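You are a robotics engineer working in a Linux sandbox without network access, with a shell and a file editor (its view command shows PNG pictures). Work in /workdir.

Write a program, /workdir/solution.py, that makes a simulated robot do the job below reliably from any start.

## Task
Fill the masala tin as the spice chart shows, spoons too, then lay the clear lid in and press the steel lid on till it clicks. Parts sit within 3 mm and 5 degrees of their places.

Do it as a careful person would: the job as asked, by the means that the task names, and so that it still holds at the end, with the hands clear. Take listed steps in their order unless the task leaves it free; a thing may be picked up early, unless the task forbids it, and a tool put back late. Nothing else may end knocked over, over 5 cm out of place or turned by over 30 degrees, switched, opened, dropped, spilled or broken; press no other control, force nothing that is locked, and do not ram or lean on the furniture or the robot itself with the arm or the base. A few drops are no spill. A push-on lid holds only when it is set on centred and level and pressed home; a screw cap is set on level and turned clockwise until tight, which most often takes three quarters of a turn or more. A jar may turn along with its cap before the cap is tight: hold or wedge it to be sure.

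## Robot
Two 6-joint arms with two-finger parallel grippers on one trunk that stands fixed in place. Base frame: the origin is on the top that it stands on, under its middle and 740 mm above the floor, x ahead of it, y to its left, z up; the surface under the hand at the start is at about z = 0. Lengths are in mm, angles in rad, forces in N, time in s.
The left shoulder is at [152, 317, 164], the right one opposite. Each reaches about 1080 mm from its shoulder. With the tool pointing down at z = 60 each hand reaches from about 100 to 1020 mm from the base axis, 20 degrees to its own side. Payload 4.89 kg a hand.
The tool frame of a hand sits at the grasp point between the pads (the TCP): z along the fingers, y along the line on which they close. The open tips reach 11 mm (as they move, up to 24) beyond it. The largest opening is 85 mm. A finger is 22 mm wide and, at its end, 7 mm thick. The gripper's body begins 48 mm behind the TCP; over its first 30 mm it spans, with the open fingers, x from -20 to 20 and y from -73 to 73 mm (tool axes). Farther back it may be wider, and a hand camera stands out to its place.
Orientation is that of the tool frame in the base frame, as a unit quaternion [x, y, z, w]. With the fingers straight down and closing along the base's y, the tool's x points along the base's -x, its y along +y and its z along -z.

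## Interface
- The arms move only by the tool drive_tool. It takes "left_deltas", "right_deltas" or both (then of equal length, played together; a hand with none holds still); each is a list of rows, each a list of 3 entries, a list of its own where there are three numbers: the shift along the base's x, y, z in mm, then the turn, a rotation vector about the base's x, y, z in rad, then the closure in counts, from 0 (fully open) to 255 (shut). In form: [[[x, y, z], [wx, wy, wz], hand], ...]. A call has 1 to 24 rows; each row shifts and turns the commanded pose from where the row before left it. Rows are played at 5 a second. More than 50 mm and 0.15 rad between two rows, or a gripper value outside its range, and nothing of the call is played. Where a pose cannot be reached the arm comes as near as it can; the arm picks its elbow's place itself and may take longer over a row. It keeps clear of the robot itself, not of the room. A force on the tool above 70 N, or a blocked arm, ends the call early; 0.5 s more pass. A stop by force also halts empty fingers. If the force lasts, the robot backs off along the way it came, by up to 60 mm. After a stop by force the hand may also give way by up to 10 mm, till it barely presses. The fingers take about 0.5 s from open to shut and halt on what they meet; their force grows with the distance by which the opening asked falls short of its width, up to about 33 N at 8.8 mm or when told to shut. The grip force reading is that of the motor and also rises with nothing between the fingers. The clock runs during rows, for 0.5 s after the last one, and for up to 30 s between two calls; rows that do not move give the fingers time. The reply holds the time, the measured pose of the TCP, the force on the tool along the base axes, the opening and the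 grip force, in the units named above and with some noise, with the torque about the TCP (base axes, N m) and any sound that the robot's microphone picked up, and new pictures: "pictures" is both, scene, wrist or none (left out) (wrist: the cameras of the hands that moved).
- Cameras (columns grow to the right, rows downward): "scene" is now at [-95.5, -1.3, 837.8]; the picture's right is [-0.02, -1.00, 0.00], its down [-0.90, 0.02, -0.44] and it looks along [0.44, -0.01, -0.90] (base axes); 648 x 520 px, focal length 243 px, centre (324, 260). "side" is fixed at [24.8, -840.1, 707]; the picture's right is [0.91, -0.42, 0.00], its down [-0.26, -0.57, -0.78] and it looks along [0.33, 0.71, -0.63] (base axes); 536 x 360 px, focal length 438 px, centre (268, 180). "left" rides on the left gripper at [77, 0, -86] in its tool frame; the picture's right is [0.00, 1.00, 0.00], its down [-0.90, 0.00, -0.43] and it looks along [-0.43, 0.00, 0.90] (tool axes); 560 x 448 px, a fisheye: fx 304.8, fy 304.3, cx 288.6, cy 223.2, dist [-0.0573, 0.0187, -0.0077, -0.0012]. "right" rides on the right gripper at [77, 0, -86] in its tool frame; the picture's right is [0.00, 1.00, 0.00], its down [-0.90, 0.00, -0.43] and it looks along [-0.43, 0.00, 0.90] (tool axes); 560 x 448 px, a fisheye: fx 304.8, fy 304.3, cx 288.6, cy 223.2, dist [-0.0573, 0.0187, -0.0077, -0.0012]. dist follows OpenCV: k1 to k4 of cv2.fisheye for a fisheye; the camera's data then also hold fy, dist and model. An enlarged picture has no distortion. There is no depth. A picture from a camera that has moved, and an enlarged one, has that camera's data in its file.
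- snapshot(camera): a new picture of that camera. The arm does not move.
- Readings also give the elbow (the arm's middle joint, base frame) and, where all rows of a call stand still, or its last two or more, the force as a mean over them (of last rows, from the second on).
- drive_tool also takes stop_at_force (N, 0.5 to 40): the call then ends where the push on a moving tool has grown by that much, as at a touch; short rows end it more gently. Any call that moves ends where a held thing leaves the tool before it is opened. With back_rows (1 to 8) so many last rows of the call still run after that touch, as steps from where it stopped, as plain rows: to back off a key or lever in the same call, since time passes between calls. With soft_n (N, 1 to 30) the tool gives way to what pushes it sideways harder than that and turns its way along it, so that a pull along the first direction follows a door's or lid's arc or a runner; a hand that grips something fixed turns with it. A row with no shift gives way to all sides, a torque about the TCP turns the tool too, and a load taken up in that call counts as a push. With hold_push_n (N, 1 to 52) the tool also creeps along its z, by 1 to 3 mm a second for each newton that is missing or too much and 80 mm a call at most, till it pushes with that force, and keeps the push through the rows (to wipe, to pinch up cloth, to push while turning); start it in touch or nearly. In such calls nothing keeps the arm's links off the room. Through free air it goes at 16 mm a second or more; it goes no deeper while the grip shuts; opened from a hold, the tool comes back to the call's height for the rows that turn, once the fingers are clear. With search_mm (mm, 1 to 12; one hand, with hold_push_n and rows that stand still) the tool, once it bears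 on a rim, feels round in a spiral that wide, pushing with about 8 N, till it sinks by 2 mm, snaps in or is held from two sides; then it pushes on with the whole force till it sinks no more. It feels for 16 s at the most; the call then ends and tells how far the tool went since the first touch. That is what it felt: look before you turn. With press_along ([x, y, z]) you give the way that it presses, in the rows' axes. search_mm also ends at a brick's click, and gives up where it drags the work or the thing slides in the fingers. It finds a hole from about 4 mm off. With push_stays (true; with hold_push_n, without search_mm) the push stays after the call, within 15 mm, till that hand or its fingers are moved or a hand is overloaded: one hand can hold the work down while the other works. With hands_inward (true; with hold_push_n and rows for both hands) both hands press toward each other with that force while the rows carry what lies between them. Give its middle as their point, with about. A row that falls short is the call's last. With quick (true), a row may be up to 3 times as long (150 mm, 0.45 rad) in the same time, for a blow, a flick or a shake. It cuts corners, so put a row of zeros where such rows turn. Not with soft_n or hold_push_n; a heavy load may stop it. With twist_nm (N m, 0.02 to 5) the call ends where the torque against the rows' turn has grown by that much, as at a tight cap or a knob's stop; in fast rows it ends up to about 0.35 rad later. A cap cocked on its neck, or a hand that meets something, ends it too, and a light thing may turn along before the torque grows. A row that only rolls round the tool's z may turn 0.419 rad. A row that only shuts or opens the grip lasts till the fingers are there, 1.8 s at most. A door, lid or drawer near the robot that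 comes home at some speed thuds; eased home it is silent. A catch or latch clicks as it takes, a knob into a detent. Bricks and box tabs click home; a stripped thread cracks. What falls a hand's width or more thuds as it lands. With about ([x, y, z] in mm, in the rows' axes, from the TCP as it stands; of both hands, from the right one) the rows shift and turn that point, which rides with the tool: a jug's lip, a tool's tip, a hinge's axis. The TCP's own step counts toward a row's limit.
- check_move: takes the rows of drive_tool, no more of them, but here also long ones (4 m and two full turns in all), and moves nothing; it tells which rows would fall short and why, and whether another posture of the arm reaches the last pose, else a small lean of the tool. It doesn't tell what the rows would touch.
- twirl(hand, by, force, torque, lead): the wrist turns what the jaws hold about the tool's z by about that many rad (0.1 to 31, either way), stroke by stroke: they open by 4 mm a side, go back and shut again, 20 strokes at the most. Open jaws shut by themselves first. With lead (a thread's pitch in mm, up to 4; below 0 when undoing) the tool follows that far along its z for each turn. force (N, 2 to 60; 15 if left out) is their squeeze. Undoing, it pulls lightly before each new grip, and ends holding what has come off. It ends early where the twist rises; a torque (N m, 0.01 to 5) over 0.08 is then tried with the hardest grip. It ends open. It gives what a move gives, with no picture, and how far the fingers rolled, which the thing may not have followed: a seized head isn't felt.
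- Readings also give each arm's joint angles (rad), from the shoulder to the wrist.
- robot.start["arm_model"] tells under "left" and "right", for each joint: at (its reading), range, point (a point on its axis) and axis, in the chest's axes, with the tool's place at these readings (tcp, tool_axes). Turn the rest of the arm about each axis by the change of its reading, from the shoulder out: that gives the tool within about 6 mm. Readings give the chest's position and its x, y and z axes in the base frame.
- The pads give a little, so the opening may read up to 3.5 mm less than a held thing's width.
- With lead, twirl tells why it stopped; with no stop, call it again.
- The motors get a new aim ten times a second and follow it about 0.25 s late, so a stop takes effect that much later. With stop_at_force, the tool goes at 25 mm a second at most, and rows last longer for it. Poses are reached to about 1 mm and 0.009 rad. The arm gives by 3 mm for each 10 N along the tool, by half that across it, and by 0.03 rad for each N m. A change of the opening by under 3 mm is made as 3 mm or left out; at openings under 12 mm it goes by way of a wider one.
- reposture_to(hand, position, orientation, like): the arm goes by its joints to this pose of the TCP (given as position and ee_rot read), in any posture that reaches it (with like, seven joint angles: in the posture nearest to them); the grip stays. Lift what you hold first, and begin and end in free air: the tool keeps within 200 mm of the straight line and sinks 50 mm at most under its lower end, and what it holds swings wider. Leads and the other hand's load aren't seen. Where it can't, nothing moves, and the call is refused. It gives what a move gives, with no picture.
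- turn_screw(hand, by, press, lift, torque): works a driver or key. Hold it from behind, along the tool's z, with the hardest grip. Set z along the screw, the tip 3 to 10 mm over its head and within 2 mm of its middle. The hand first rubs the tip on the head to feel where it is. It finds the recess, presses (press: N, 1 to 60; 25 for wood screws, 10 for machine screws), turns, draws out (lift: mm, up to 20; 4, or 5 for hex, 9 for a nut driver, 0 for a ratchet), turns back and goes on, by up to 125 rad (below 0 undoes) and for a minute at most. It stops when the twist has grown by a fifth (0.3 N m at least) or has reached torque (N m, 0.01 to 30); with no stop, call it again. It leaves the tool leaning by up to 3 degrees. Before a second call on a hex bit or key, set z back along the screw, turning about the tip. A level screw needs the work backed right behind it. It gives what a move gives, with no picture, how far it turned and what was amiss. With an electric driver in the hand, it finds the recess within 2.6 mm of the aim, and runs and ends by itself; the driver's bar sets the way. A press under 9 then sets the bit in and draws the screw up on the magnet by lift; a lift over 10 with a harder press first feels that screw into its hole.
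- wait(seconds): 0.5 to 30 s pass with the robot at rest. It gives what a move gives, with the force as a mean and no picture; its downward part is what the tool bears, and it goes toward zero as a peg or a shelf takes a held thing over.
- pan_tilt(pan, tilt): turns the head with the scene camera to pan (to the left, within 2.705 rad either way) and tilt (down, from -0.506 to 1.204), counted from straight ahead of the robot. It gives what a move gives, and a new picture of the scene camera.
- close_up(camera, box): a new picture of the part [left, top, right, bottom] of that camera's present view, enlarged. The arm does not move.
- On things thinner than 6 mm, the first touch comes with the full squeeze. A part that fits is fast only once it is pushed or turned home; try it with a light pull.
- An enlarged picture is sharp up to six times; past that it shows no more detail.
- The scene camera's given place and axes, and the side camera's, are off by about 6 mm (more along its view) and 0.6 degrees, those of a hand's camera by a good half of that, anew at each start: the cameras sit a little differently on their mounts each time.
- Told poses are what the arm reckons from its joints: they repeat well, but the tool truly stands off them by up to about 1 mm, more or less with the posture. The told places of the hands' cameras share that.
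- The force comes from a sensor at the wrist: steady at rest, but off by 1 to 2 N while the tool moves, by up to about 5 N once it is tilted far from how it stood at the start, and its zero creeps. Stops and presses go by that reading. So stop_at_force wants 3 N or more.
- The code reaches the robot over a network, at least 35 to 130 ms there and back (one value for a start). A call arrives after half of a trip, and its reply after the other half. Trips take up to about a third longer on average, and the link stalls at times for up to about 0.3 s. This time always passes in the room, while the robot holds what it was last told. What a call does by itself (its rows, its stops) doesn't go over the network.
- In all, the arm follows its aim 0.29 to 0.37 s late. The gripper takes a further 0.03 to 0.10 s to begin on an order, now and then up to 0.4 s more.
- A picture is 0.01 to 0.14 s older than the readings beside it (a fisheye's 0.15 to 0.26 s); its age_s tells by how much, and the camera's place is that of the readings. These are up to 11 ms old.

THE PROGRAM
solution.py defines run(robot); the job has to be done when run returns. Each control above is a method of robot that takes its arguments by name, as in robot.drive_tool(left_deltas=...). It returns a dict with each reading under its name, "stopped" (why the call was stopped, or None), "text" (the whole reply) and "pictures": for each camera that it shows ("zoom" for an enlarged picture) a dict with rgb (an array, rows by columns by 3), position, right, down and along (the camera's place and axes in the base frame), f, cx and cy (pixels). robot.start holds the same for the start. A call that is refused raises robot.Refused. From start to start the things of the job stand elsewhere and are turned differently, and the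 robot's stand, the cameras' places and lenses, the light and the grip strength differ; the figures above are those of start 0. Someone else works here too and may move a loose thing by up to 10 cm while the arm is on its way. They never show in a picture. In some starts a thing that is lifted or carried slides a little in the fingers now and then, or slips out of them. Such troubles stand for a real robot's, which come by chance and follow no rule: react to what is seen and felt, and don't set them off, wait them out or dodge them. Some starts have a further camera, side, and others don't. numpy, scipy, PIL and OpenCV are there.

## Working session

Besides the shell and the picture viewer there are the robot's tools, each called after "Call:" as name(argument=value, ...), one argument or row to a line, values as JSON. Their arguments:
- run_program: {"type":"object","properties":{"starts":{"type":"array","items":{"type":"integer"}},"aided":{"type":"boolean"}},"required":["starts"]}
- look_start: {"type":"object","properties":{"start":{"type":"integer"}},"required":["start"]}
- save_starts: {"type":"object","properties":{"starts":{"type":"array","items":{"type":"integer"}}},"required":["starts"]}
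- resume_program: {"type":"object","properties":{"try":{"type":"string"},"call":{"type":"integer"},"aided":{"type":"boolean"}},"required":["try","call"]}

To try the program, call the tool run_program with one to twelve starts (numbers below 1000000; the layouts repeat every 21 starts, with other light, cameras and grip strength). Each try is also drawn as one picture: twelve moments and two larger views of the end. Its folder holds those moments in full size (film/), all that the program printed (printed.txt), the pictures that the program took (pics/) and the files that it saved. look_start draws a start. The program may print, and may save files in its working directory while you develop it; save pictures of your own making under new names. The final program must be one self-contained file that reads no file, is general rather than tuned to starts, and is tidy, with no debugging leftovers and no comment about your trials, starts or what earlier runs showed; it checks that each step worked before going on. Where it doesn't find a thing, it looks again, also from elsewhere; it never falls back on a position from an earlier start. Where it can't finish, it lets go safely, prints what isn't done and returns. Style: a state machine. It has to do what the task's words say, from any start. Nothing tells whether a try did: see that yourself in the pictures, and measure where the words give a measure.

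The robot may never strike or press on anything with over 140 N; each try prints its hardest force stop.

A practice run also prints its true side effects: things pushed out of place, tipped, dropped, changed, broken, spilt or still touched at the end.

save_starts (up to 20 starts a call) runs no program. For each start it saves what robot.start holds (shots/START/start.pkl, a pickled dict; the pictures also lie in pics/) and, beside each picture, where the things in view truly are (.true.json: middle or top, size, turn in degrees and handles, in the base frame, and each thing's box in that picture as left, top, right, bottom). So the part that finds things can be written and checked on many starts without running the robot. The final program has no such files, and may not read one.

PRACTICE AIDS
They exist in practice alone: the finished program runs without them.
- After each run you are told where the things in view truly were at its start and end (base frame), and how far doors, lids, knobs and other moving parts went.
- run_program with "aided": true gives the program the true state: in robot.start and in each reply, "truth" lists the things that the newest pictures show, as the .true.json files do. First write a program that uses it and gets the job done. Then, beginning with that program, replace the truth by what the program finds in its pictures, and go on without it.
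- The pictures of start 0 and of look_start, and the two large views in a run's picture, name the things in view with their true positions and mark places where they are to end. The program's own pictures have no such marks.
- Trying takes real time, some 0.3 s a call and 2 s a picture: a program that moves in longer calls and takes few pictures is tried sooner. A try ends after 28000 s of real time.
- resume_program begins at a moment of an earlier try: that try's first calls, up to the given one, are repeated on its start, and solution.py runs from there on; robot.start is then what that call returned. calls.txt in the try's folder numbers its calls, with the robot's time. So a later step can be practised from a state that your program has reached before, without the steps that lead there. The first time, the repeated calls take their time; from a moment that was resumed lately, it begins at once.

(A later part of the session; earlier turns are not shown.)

```bash
cd /workdir && ls && wc -l src/* && cat src/4b_chart.py
```

```text
__pycache__
dev
pics
runs
shots
solution.py
src
src_051
start0
v
   195 src/1_geometry.py
   237 src/2_world.py
   139 src/3_view.py
   265 src/4a_vision.py
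    76 src/4b_chart.py
   144 src/4c_tipped.py
   246 src/5_arm.py
   277 src/6_grasp.py
   667 src/7_job.py
  2246 total


# ---------------------------------------------------------------------------------- reading the chart

CHART_WIDTH, LEAFLET_WIDTH = 300.0, 420.0
CHART_MIDDLE, CHART_RING, CHART_DISC = 139.5, 84.0, 38.0
SPICE_COLOURS = {
    "salt": (180, 182, 182), "chilli": (141, 43, 34), "coriander": (154, 136, 91), "mustard": (38, 33, 34),
    "turmeric": (167, 130, 24), "cumin": (92, 66, 44), "cardamom": (96, 122, 59)}


def name_spices(colours, weights=1):
    """The spice for each of seven log colours, judged against each other."""
    known, colours = np.log(np.array(list(SPICE_COLOURS.values())) + 8), np.array(colours)
    offsets = (colours - colours.mean(0))[:, None] - (known - known.mean(0))
    costs = length(tint(offsets)) ** 2 + 0.5 * offsets.mean(-1) ** 2
    return [list(SPICE_COLOURS)[index] for index in linear_sum_assignment((costs.T * weights).T)[1]]


def sheet_fit(view, width, feet, yaw, inset):
    """For each foot, how much whiter all four edges of a sheet that stands there are inside than outside."""
    sheet = Board(width, np.zeros(3), yaw)
    whiteness, seen = [], True
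    for margin in (-inset, inset):
        corners = sheet.corners(margin)
        border = np.linspace(corners, np.roll(corners, 1, 0), 10)[1:-1].reshape(-1, 3)
        colours, plain = view.sample(feet[:, None] + border)
        whiteness.append(colours.min(-1))
        seen &= plain
    edges = (np.tanh((whiteness[0] - whiteness[1]) / 0.4) * seen).reshape(len(feet), -1, 4).mean(1)
    return (edges.mean(1) + edges.min(1)) / 2


def fit_board(views, board, rise=0):
    """The board lined up closely with its sheet's edges; rise makes up for a camera that is not calibrated."""
    for step in (7, 5, 3, 2, 1):
        feet = board.foot + step * np.array(list(product(range(-2, 3), range(-2, 3), range(-rise, rise + 1))))
        yaws = board.yaw + step * np.linspace(-0.007, 0.007, 5)
        scores = np.array([sum(sheet_fit(view, board.width, feet, yaw, step + 1) for view in views) for yaw in yaws])
        turn, index = np.unravel_index(np.argmax(scores), scores.shape)
        board = Board(board.width, feet[index], yaws[turn])
    return board


def find_boards(view, table):
    """The spice chart and the leaflet, or nothing if either is not in view."""
    feet, boards = turned(grid([250, -700], [750, 700], 9).reshape(-1, 3).T[..., None], table.yaw), []
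    for width in (LEAFLET_WIDTH, CHART_WIDTH):
        yaws = table.yaw + np.radians(np.arange(-16, 17, 4))
        scores = np.array([sheet_fit(view, width, feet, yaw, 10) for yaw in yaws])
        turn, index = np.unravel_index(np.argmax(scores), scores.shape)
        if scores[turn, index] < 0.3:
            return []
        boards.append(fit_board([view], Board(width, feet[index], yaws[turn])))
        boards[-1].score = scores[turn, index]
        feet = feet[apart(feet, boards[0].foot) > CHART_WIDTH]
    return boards[::-1]


def read_chart(view, chart):
    """The spice in each slot and the slots with a spoon; slot 0 is the middle, then clockwise from the top."""
    chart, colours, icons = fit_board([view], chart, rise=2), [], []
    disc = grid([-1, -1], [1, 1], 0.05).reshape(-1, 3)
    disc = disc[length(disc) < 0.8]
    icon = (np.abs(disc[:, 0]) < 0.5) & (np.abs(disc[:, 1] + 0.55) < 0.15)
    for middle in [np.zeros(3), *(CHART_RING * heading(np.pi / 2 - around(6)))]:
        right, up, _ = (middle + CHART_DISC * disc).T
        samples, seen = view.sample(chart.point(right, CHART_MIDDLE + up)[None])
        if not seen.all():
            return None
        colours.append(np.median(samples[0], 0))
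        icons.append((length(samples[0, icon] - colours[-1]) > 0.4).mean())
    with_spoon = np.flatnonzero(np.array(icons) > 0.2).tolist()
    DBG.append((colours, icons, chart))
    return (name_spices(colours), with_spoon) if len(with_spoon) == COUNTS[SPOON] else None
DBG=[]
```

View /workdir/v/t.png

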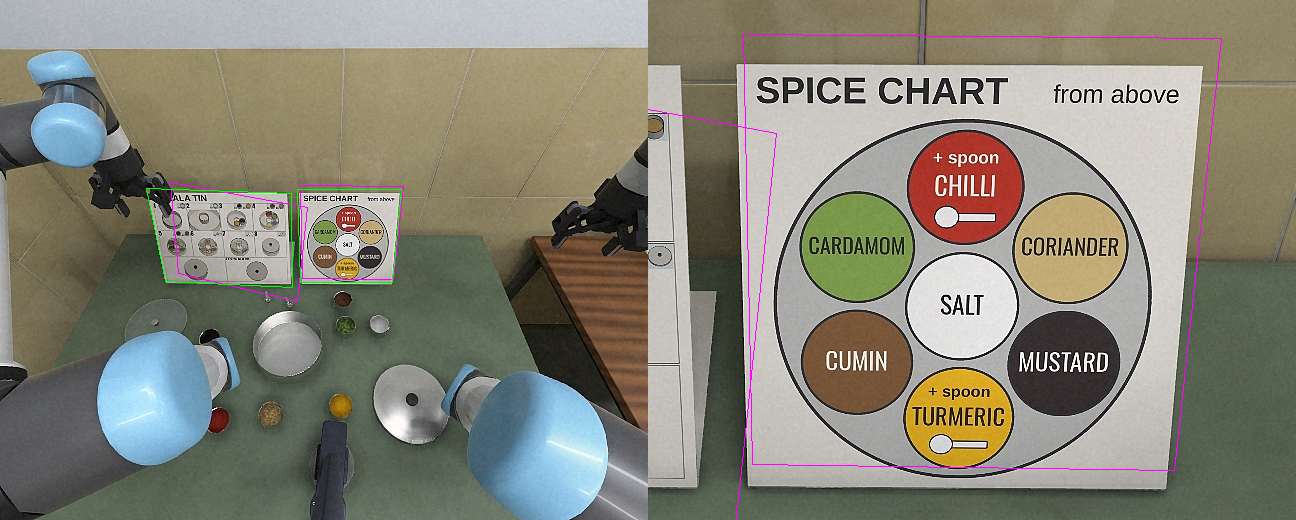

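```bash
cd /workdir && cat src/1_geometry.py src/2_world.py src/3_view.py
```

```text
"""Fills a masala tin as its spice chart shows, lays the clear lid in and presses the steel lid on.

Lengths are in mm, angles in rad. A pose is [x, y, z, yaw, pitch]: the fingers always close along a
level line, and with pitch 0 they point straight down.
"""
import re
from collections import Counter
from contextlib import contextmanager
from copy import copy
from dataclasses import dataclass, field, replace
from enum import Enum, auto
from functools import cached_property, partial
from itertools import product

import cv2
import numpy as np
from scipy import ndimage
from scipy.optimize import least_squares, linear_sum_assignment
from scipy.signal import fftconvolve
from scipy.spatial.transform import Rotation


class Trouble(Exception):
    """A step did not work."""


# ---------------------------------------------------------------------------------- geometry

UP = np.array([0.0, 0.0, 1.0])


def heading(angle):
    """The level unit vector at this angle from the base's x."""
    return np.stack([np.cos(angle), np.sin(angle), np.zeros_like(angle)], -1)


def bearing(vector):
    return np.arctan2(vector[..., 1], vector[..., 0])


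def wrap(angle):
    return (angle + np.pi) % (2 * np.pi) - np.pi


def around(count):
    return np.arange(count) * 2 * np.pi / count


def length(vector):
    return np.sqrt(np.einsum("...i,...i", vector, vector))


def apart(a, b):
    """The level distance between two points."""
    return np.hypot(a[..., 0] - b[..., 0], a[..., 1] - b[..., 1])


def to_segment(points, start, end):
    along = end - start
    share = np.clip(((points - start) * along).sum(-1) / (along * along).sum(-1), 0, 1)
    return length(points - start - share[..., None] * along)


def turned(vector, angle):
    """The vector turned about the vertical."""
    return vector[0] * heading(angle) + vector[1] * heading(angle + np.pi / 2) + vector[2] * UP


def tool_axes(poses):
    """The tool's x, y and z as the columns of a matrix."""
    ahead, pitch = heading(poses[..., 3]), poses[..., 4, None]
    x = np.sin(pitch) * UP - np.cos(pitch) * ahead
    z = -np.cos(pitch) * UP - np.sin(pitch) * ahead
    return np.stack([x, np.cross(z, x), z], -1)


def shifted(poses, shift):
    moved = np.array(poses, float)
    moved[..., :3] += shift
    return moved


def backed_off(poses, distance):
    return shifted(poses, -np.asarray(distance)[..., None] * tool_axes(poses)[..., 2])


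def steps_along(path, step, turn):
    """Poses along a chain of poses, without its first, at most a step and a turn apart."""
    poses = []
    for a, b in zip(path, path[1:]):
        count = int(max(length(b[:3] - a[:3]) / step, length(b[3:] - a[3:]) / turn)) + 1
        poses.append(np.linspace(a, b, count + 1)[1:])
    return np.concatenate(poses)


# ---------------------------------------------------------------------------------- the robot's body

SIDES = {"left": 1, "right": -1}
SHOULDERS = {hand: np.array([60.0, 420 * side, 164]) for hand, side in SIDES.items()}
WIDE_OPEN = 85.0
FINGER_HALF_WIDTH = 11.0
FINGER_OUTLINE = (  # height over the tip, distance from the pad's face, half width
    [(height, out, FINGER_HALF_WIDTH) for height in (0, 12, 24, 37) for out in (0, 7)]
    + [(height, 13.4, 7) for height in (7, 17, 28, 39)] + [(44, 22, 12), (51, 32, 14)])
UPPER_ARM, FOREARM, WRIST_OFFSET, WRIST_LINK, WRIST_TO_TCP = 425, 392, 134, 100, 242
MAST = [(np.array(a, float), np.array(b, float), radius) for a, b, radius in (
    ([-10, 0, 0], [-165, 0, 620], 32), ([0, 0, -20], [0, 0, 15], 60), ([-100, 0, 95], [55, 0, 95], 22))]


def from_feet(points):
    """The level distance to the feet of the mast and of the arms."""
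    return np.min([apart(points, UP) - 55] + [apart(points, shoulder) - 70 for shoulder in SHOULDERS.values()], 0)


def tip_reach(opening):
    """How far the fingertips stand beyond the TCP."""
    return np.interp(opening, [0, 20, 40, 58, 70, WIDE_OPEN], [24, 24, 22.5, 19.4, 16.2, 11])


def finger_points(opening):
    """Points on the fingers' surfaces, in the tool frame."""
    return np.array([[x * half_width, side * (opening / 2 + out), tip_reach(opening) - height]
                     for x, side, (height, out, half_width) in product((-1, 0, 1), (-1, 1), FINGER_OUTLINE)])


def hand_spheres(opening):
    """Spheres round the gripper's links, body and camera: rows of centre (tool frame) and radius."""
    links = [[0, side * y, z, 18] for side in (-1, 1) for y, z in (
        (19 + opening / 2, -38), (35 + 0.3 * opening, -55), (50 + opening / 10, -75))]
    return np.array(links + [[0, 0, -z, 40] for z in (88, 112, 136, 160)] + [[72, 0, -95, 26]], float)


def sight_line(distance):
    """Points from a hand's camera most of the way to a point so far beyond the TCP, in the tool frame."""
    return np.linspace([77, 0, -60], [0, 0, distance], 12)[:-3]


class Skeleton:
    """One arm's links for a batch of poses, with the elbow up."""

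    def __init__(self, hand, poses):
        poses = np.atleast_2d(poses)
        self.tcp, self.axes = poses[:, :3], tool_axes(poses)
        side, pointing = SIDES[hand], self.axes[..., 2]
        shoulder = np.tile(SHOULDERS[hand], (len(poses), 1))
        wrist = self.tcp - WRIST_TO_TCP * pointing
        radius, towards = apart(wrist, shoulder), bearing(wrist - shoulder)
        self.pan = towards + side * np.arcsin(np.minimum(1, WRIST_OFFSET / radius))
        ahead, leftward = heading(self.pan), heading(self.pan + np.pi / 2)
        offset = -side * leftward
        link = np.cross(pointing, leftward)
        link /= length(link)[:, None]
        bend = wrist - WRIST_LINK * link
        out, rise = ((bend - shoulder) * ahead).sum(1), bend[:, 2] - shoulder[:, 2]
        span = np.hypot(out, rise)
        cosine = (UPPER_ARM ** 2 + span ** 2 - FOREARM ** 2) / (2 * UPPER_ARM * span)
        lift = (np.arctan2(rise, out) + np.arccos(np.clip(cosine, -1, 1)))[:, None]
        elbow = shoulder + UPPER_ARM * (np.cos(lift) * ahead + np.sin(lift) * UP)
        spare_turn = np.pi - np.abs(self.pan - poses[:, 3])
        self.in_reach = ((radius > WRIST_OFFSET + 30) & (span < UPPER_ARM + FOREARM - 25)
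                         & (np.abs(towards) < 2.4) & (spare_turn * np.cos(poses[:, 4]) > 0.15))
        self.links = {
            "base": (shoulder - 200 * UP, shoulder + 20 * UP, 65),
            "housing": (shoulder + 38 * offset, shoulder + 158 * offset, 62),
            "upper arm": (shoulder + 138 * offset, elbow + 138 * offset, 58),
            "elbow": (elbow + 158 * offset, elbow, 62),
            "forearm": (elbow, bend - 127 * offset, 48),
            "wrist 1": (bend - 147 * offset, bend - 7 * offset, 42),
            "wrist 2": (bend - 15 * link, bend + 110 * link, 42),
            "wrist 3": (wrist - 20 * pointing, wrist + 70 * pointing, 42)}

    def from_tool(self, points):
        return self.tcp[:, None] + points @ self.axes.transpose(0, 2, 1)

    def spheres(self, *names):
        """Centres and radii of spheres strung along these links."""
        centres = [np.linspace(*self.links[name][:2], 5, axis=1) for name in names]
        return np.concatenate(centres, 1), np.repeat([self.links[name][2] for name in names], 5)

    def capsules(self, opening):
        """The whole arm at its first pose, as rows of start, end and radius."""
        y, tip = opening / 2 + 4, tip_reach(opening) - 3
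        parts = [([0, 0, -88], [0, 0, -170], 42), ([30, 0, -110], [72, 0, -95], 26)]
        for side in (-1, 1):
            parts += [([x, side * y, tip], [x, side * y, tip - 34], 5) for x in (-7.5, 0, 7.5)]
            parts += [([0, side * (y + 6), tip - 9], [0, side * (y + 7), -30], 10),
                      ([0, side * (y + 14), -38], [0, side * 50, -80], 22),
                      ([0, side * (y + 6), -40], [0, 0, -75], 22)]
        hand = [(*self.from_tool(np.array([a, b], float))[0], radius) for a, b, radius in parts]
        return [(a[0], b[0], radius) for a, b, radius in self.links.values()] + hand


def twist(hand, poses):
    """How far the wrist is turned from the middle of its range."""
    return Skeleton(hand, poses).pan - poses[..., 3]


# ---------------------------------------------------------------------------------- the things

@dataclass(frozen=True)
class Kind:
    """A round part: its solid as rings (inner radius, outer radius, top) and its rim (radius, height).

    waist is the height of its middle or, for a lid, of its knob's middle.
    """
    name: str
    rings: tuple
    rim: tuple
    waist: float

    @property
    def middle(self):
        return self.waist * UP

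    @property
    def radius(self):
        return max(ring[1] for ring in self.rings)

    @property
    def height(self):
        return max(ring[2] for ring in self.rings)

    def middle_height(self, tilt):
        """How high its middle is over what it rests on, when it is tilted."""
        return self.waist * np.abs(np.cos(tilt)) + self.radius * np.sin(tilt)


TIN_FLOOR, SPICE_TOP, RING_RADIUS = 4.0, 24.0, 60.5
BOWL_OFFSET, HANDLE_HALF_WIDTH = 11.0, 4.0
TIN = Kind("tin", ((92, 95, 66), (0, 95, TIN_FLOOR)), (94.3, 66), 33)
CUP = Kind("cup", ((25.5, 29, 40), (0, 29, SPICE_TOP)), (28.6, 40), 20)
TIPPED_CUP_RINGS = ((0, 35, 55),)
SPOON = Kind("spoon", ((0, 21, 10),), (10, 10), 5)
CLEAR_LID = Kind("clear lid", ((0, 90.5, 3), (0, 9, 18)), (91, 4), 11)
STEEL_LID = Kind("steel lid", ((0, 99, 16), (0, 15, 36)), (94.7, 14.8), 27)
LIDS = (CLEAR_LID, STEEL_LID)
COUNTS = {STEEL_LID: 1, TIN: 1, CLEAR_LID: 1, CUP: 7, SPOON: 2}
SEATS = {(TIN, CUP): TIN_FLOOR, (CUP, SPOON): SPICE_TOP,  # how high a part sits in another
         (TIN, CLEAR_LID): TIN_FLOOR + CUP.height, (TIN, STEEL_LID): 54.0}


def play(host, kind):
    """How far off the middle of a host a part can be and still count as in it."""
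    return max(host.radius - kind.radius, 0) + 12


@dataclass(eq=False)
class Thing:
    """A part, the middle of its underside and, for a spoon, where its handle points."""
    kind: Kind
    place: np.ndarray
    yaw: float = 0.0
    spice: str = ""
    colours: list = field(default_factory=list)  # of its spice against the table, one for each sighting
    misses: int = 0  # how many views in a row have not borne it out
    fallen: bool = False  # it is not known yet which way up it has landed
    flipped: bool = False
    tilt: float = 0.0  # toward its yaw, if it lies askew; its place is then as if it lay level about the same middle

    def __str__(self):
        return f"{self.spice} {self.kind.name}".strip()

    @property
    def upset(self):
        return self.flipped or self.tilt > 0

    @property
    def rim_height(self):
        return 2.0 if self.flipped else self.kind.rim[1]

    def distance(self, points):
        radius, height = apart(points, self.place), points[..., 2] - self.place[2]
        nearest = np.inf
        for inner, outer, top in TIPPED_CUP_RINGS if self.tilt and self.kind is CUP else self.kind.rings:
            beside = np.maximum(inner - radius, radius - outer) if inner else radius - outer
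            above = height - top
            outside = np.hypot(np.maximum(beside, 0), np.maximum(above, 0))
            nearest = np.minimum(nearest, outside + np.minimum(np.maximum(beside, above), 0))
        return nearest

    def contour(self):
        """Points along the edge that shows best from above, and their level outward normals."""
        radius, height = self.kind.rim[0], self.rim_height
        normals = heading(around(int(40 + radius)))
        if self.kind is not SPOON:
            return self.place + radius * normals + height * UP, normals
        bowl = heading(np.linspace(0.7, 2 * np.pi - 0.7, 24))
        sides = [[along, side * HANDLE_HALF_WIDTH, 0, 0, side, 0] for along in range(1, 20, 2) for side in (-1, 1)]
        end = [[SPOON.radius, across, 0, 1, 0, 0] for across in (-2, 0, 2)]
        points, normals = np.hsplit(np.vstack([np.hstack([radius * bowl - [BOWL_OFFSET, 0, 0], bowl]), sides, end]), 2)
        turn = Rotation.from_rotvec(self.yaw * UP)
        return self.place + turn.apply(points) + height * UP, turn.apply(normals)

    def circle(self, radius, height):
        return self.place + radius * heading(around(24)) + height * UP

    def outline(self):
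        """Points round the part's widest ring."""
        _, radius, top = self.kind.rings[0]
        ring = self.place + radius * heading(around(int(10 + radius / 4)))
        return np.concatenate([ring, ring + top * UP])


@dataclass(eq=False)
class Board:
    """A sheet on a stand that leans back: the middle of its lower edge, and the way its back points."""
    HEIGHT, DEPTH, LEAN = 268.0, 193.0, 0.49
    width: float
    foot: np.ndarray
    yaw: float

    def point(self, right, up):
        """The place on the sheet so far to the right of its middle and so far up from its lower edge."""
        slope = np.sin(self.LEAN) * heading(self.yaw) + np.cos(self.LEAN) * UP
        return self.foot + np.multiply.outer(right, heading(self.yaw - np.pi / 2)) + np.multiply.outer(up, slope)

    def corners(self, margin=0.0):
        right, top = self.width / 2 + margin, self.HEIGHT / np.cos(self.LEAN) + margin
        return self.point(np.array([-right, right, right, -right]), np.array([-margin, -margin, top, top]))

    def outline(self):
        """Points all over the sheet and the ground that its stand covers."""
        low_left, low_right, _, top_left = self.corners(3)
        edge = np.linspace(low_left, low_right, 12)
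        return np.concatenate([edge + share * way for share in np.linspace(0, 1, 12)
                               for way in (top_left - low_left, self.DEPTH * heading(self.yaw))])

    def distance(self, points):
        deep, right = (points - self.foot) @ heading(self.yaw), (points - self.foot) @ heading(self.yaw - np.pi / 2)
        before = points[..., 2] * np.sin(self.LEAN) - deep * np.cos(self.LEAN)
        beside = np.abs(right) - self.width / 2
        facing = np.maximum.reduce([before, -deep, deep - self.DEPTH, points[..., 2] - self.HEIGHT])
        return np.hypot(np.maximum(beside, 0), np.maximum(facing, 0)) + np.minimum(np.maximum(beside, facing), 0)


@dataclass(eq=False)
class Table:
    """The table's top: the way it faces, and its near right and far left corners along its own axes."""
    WALL_GAP = 90.0
    yaw: float
    low: np.ndarray
    high: np.ndarray

    def own(self, points):
        return points @ heading(self.yaw + np.array([0, np.pi / 2])).T

    def inset(self, points):
        own = self.own(points)
        return np.minimum(own - self.low, self.high - own).min(-1)

    def reach_under(self, boards):
        """Widens the top to where boards that hide it stand."""
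        self.high = np.max([self.high] + [self.own(board.corners()).max(0) for board in boards], 0)

    def distance(self, points):
        """To the walls that stand beyond its far and left edges."""
        return (self.high + self.WALL_GAP - self.own(points)).min(-1)


class World:
    """What the robot knows of its surroundings."""

    def __init__(self):
        self.table, self.boards, self.things, self.arms = None, [], [], []
        self.mirages = []  # places where a part was thought to lie, but did not

    def all(self, kind):
        return [thing for thing in self.things if thing.kind is kind]

    def loose(self):
        """The things that stand on the table itself."""
        return [thing for thing in self.things if thing.place[2] == 0]

    @contextmanager
    def changed(self, removed, added=()):
        """The world for a while with some things taken out and others put in."""
        things, self.things = self.things, [thing for thing in self.things if thing not in removed] + list(added)
        try:
            yield
        finally:
            self.things = things

    def support(self, kind, place):
        """The height of what a part of this kind stands on at a place."""
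        return max([0.0] + [host.place[2] + SEATS[host.kind, kind] for host in self.things
                            if (host.kind, kind) in SEATS and apart(place, host.place) < play(host.kind, kind)])

    def could_hold(self, thing):
        """Whether a part could lie there without cutting through the robot or the wall of another part."""
        if sum(apart(thing.place, place) < 15 for place in self.mirages) > 1:
            return False
        points = thing.contour()[0]
        walls = [apart(points, other.place) - other.kind.rim[0] for other in self.things
                 if other.kind in (TIN, CUP) and other.place[2] + other.kind.height > thing.place[2] + 14]
        return from_feet(points).min() > -5 and not any(wall.min() < -5 and wall.max() > 3 for wall in walls)

    def room(self, points, skip=()):
        """How far points are from the walls, the boards and the things."""
        gaps = [self.table.distance(points)] + [board.distance(points) - 8 for board in self.boards]
        return np.min(gaps + [thing.distance(points) for thing in self.things if thing not in skip], 0)

    def margins(self, arm, poses, opening, load=None, skip=()):
        """For each pose, the room left to the surroundings and the room left to the robot itself.

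        load holds points of a carried thing in the tool frame.
        """
        body = Skeleton(arm.hand, poses)
        count = len(body.tcp)
        solid = finger_points(opening) if load is None else np.concatenate([finger_points(opening), load])
        spheres = hand_spheres(opening)
        solid, hand = body.from_tool(solid), body.from_tool(spheres[:, :3])
        wrist, wrist_radii = body.spheres("wrist 1", "wrist 2", "wrist 3")
        upper, upper_radii = body.spheres("upper arm", "elbow", "forearm")
        front, front_radii = np.concatenate([hand, wrist], 1), np.r_[spheres[:, 3], wrist_radii]
        whole, whole_radii = np.concatenate([front, upper], 1), np.r_[front_radii, upper_radii]

        room = [self.room(solid, skip), self.room(front, skip) - front_radii,
                self.room(upper, self.things) - upper_radii, front[..., 2] - front_radii + 8]
        own = [np.where(body.in_reach, np.inf, -100.0).reshape(count, 1)]
        for name in ("base", "housing", "upper arm"):
            start, end, radius = body.links[name]
            own.append(to_segment(solid, start[:, None], end[:, None]) - radius - 22)
            own.append(to_segment(front, start[:, None], end[:, None]) - front_radii - radius - 32)
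        for start, end, radius in MAST:
            own.append(to_segment(solid, start, end) - radius)
            own.append(to_segment(whole, start, end) - whole_radii - radius)
        for other in self.arms:
            if other is not arm:
                for start, end, radius in other.at_rest[:10]:
                    own.append(to_segment(whole, start, end) - whole_radii - radius - 35)
                own.append(to_segment(solid, *other.at_rest[0][:2]) - 90)
        return np.concatenate(room, 1).min(1), np.concatenate(own, 1).min(1)


# ---------------------------------------------------------------------------------- pictures

class View:
    """A picture with its camera, and how far each pixel sees before the robot itself is in the way.

    slack is how far the camera's height may be off.
    """

    def __init__(self, picture, capsules, slack=0.0):
        self.picture, self.capsules, self.slack = picture, capsules, slack
        self.position = np.array(picture["position"], float)
        self.axes = np.column_stack([picture[name] for name in ("right", "down", "along")])
        self.log = np.log(picture["rgb"].astype(np.float32) + 8)
        self.sight = np.full(self.log.shape[:2], 1e5, np.float32)
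        spheres = [(centre, 1.05 * radius + 1.5) for start, end, radius in capsules
                   for centre in np.linspace(start, end, int(2 * length(end - start) / radius) + 2)]
        for centre, radius in sorted(spheres, key=lambda sphere: -length(sphere[0] - self.position)):
            self._hide_sphere(centre, radius)
        if "dist" in picture:
            rows, columns = np.indices(self.sight.shape)
            self.sight[np.hypot(columns - picture["cx"], rows - picture["cy"]) > 0.93 * picture["f"]] = 0

    def _hide_sphere(self, centre, radius):
        distance = length(centre - self.position)
        if distance > radius + 5:
            ring = heading(around(16))[:, :2] @ np.linalg.svd((centre - self.position)[None])[2][1:]
            self._hide(centre + radius / np.sqrt(1 - (radius / distance) ** 2) * ring, distance)

    def _hide(self, outline, beyond=0.0):
        pixels = self.project(outline)
        pixels = pixels[np.abs(pixels).max(1) < 9000]
        if len(pixels) > 2:
            cv2.fillConvexPoly(self.sight, cv2.convexHull(pixels.astype(np.int32)), beyond)

    def corrected(self, axes, error):
        """The same picture with its camera shifted and turned by an error that is given in these axes."""
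        turn = Rotation.from_rotvec(axes @ error[3:])
        directions = dict(zip(("right", "down", "along"), turn.apply(self.axes.T)))
        return View({**self.picture, **directions, "position": self.position + axes @ error[:3]}, self.capsules)

    def without(self, things, rims=()):
        """The same view with what these things hide masked out, and what lies within the rims of others."""
        view = copy(self)
        view.sight = self.sight.copy()
        for thing in things:
            view._hide(thing.outline())
        for thing in rims:
            view._hide(thing.circle(thing.kind.radius + 3, thing.rim_height))
        return view

    def project(self, points):
        """Columns and rows of points; those that the lens cannot see land far outside."""
        lens, local = self.picture, (points - self.position) @ self.axes
        off_axis = np.hypot(local[..., 0], local[..., 1]) + 1e-9
        angle = np.arctan2(off_axis, local[..., 2])
        if "dist" in lens:
            spread = angle * np.polyval([*lens["dist"][::-1], 1], angle ** 2)
        else:
            spread = np.tan(angle)
        pixels = local[..., :2] * (spread / off_axis)[..., None] * [lens["f"], lens.get("fy", lens["f"])]
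        return np.where(angle[..., None] < 1.3, pixels + [lens["cx"] - 0.5, lens["cy"] - 0.5], -1e4)

    def sample(self, points):
        """Log colours at a grid of points, and which of the points are in plain view."""
        pixels = self.project(points).astype(np.float32)
        colours = cv2.remap(self.log, pixels, None, cv2.INTER_LINEAR, borderMode=cv2.BORDER_REPLICATE)
        return colours, cv2.remap(self.sight, pixels, None, cv2.INTER_NEAREST) > length(points - self.position)

    def sees(self, points):
        return self.sample(points[None])[1][0]

    def grain(self, point):
        """The size of a pixel at this point."""
        return length(point - self.position) / self.picture["f"]

    def colour(self, points):
        """The middling colour of those points that are in view, against the table's."""
        colours, seen = self.sample(points[None])
        return np.median(colours[seen], 0) - self.table_colour if seen.mean() > 0.25 else np.full(3, np.nan)

    @cached_property
    def table_colour(self):
        """The commonest colour of the surface before the robot."""
        colours, seen = self.sample(grid([0, -650], [550, 650], 10))
        colours = colours[seen]
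        if len(colours) < 20:
            raise Trouble("the table is out of sight")
        colour = np.median(colours, 0)
        for width in (0.15, 0.08):
            offsets = length(tint(colours - colour))
            colour = np.median(colours[offsets <= max(width, np.percentile(offsets, 20))], 0)
        return colour


def grid(low, high, pitch, height=0.0):
    """Points over a level rectangle; x runs along the first index."""
    x, y = (np.arange(low[axis], high[axis], pitch) for axis in (0, 1))
    return np.stack(np.broadcast_arrays(x[:, None], y[None], height), -1).astype(float)


def tint(colours):
    """Log colours without their brightness."""
    return colours - colours.mean(-1, keepdims=True)


def best_run(sums):
    """The start and the end of the stretch with the greatest total."""
    totals = np.r_[0, np.cumsum(sums)]
    end = np.argmax(totals - np.minimum.accumulate(totals))
    return np.argmin(totals[:end + 1]), end


def find_table(views):
    """The rectangle that holds the most of the table's colour and the least of other colours."""
    pitch, half = 8, 1400
    points = grid([-half, -half], [half + 1, half + 1], pitch)
    evidence, counts = np.zeros((2, *points.shape[:2]), np.float32)
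    for view in views:
        colours, seen = view.sample(points)
        offset = cv2.GaussianBlur(colours, None, 0.7) - view.table_colour
        seen &= offset.min(-1) < 0.4
        evidence += seen * np.clip(2 - length(tint(offset)) / 0.02, -1, 1)
        counts += seen
    evidence = evidence / np.maximum(counts, 1) - 0.01
    fits = []
    for yaw in np.arange(-45, 45, 0.5):
        aligned = cv2.warpAffine(evidence, cv2.getRotationMatrix2D((half / pitch,) * 2, -yaw, 1), evidence.shape)
        across = (half - 400) // pitch, (half + 400) // pitch
        for _ in range(2):
            along = best_run(aligned[:, slice(*across)].sum(1))
            across = best_run(aligned[slice(*along)].sum(0))
        low, high = (np.array([along, across]).T - 0.5) * pitch - half
        fits.append((aligned[slice(*along), slice(*across)].sum(), Table(np.radians(yaw), low, high)))
    table = max(fits, key=lambda fit: fit[0])[1]
    if (table.high - table.low).min() < 400:
        raise Trouble("the table is out of sight")
    return table
```

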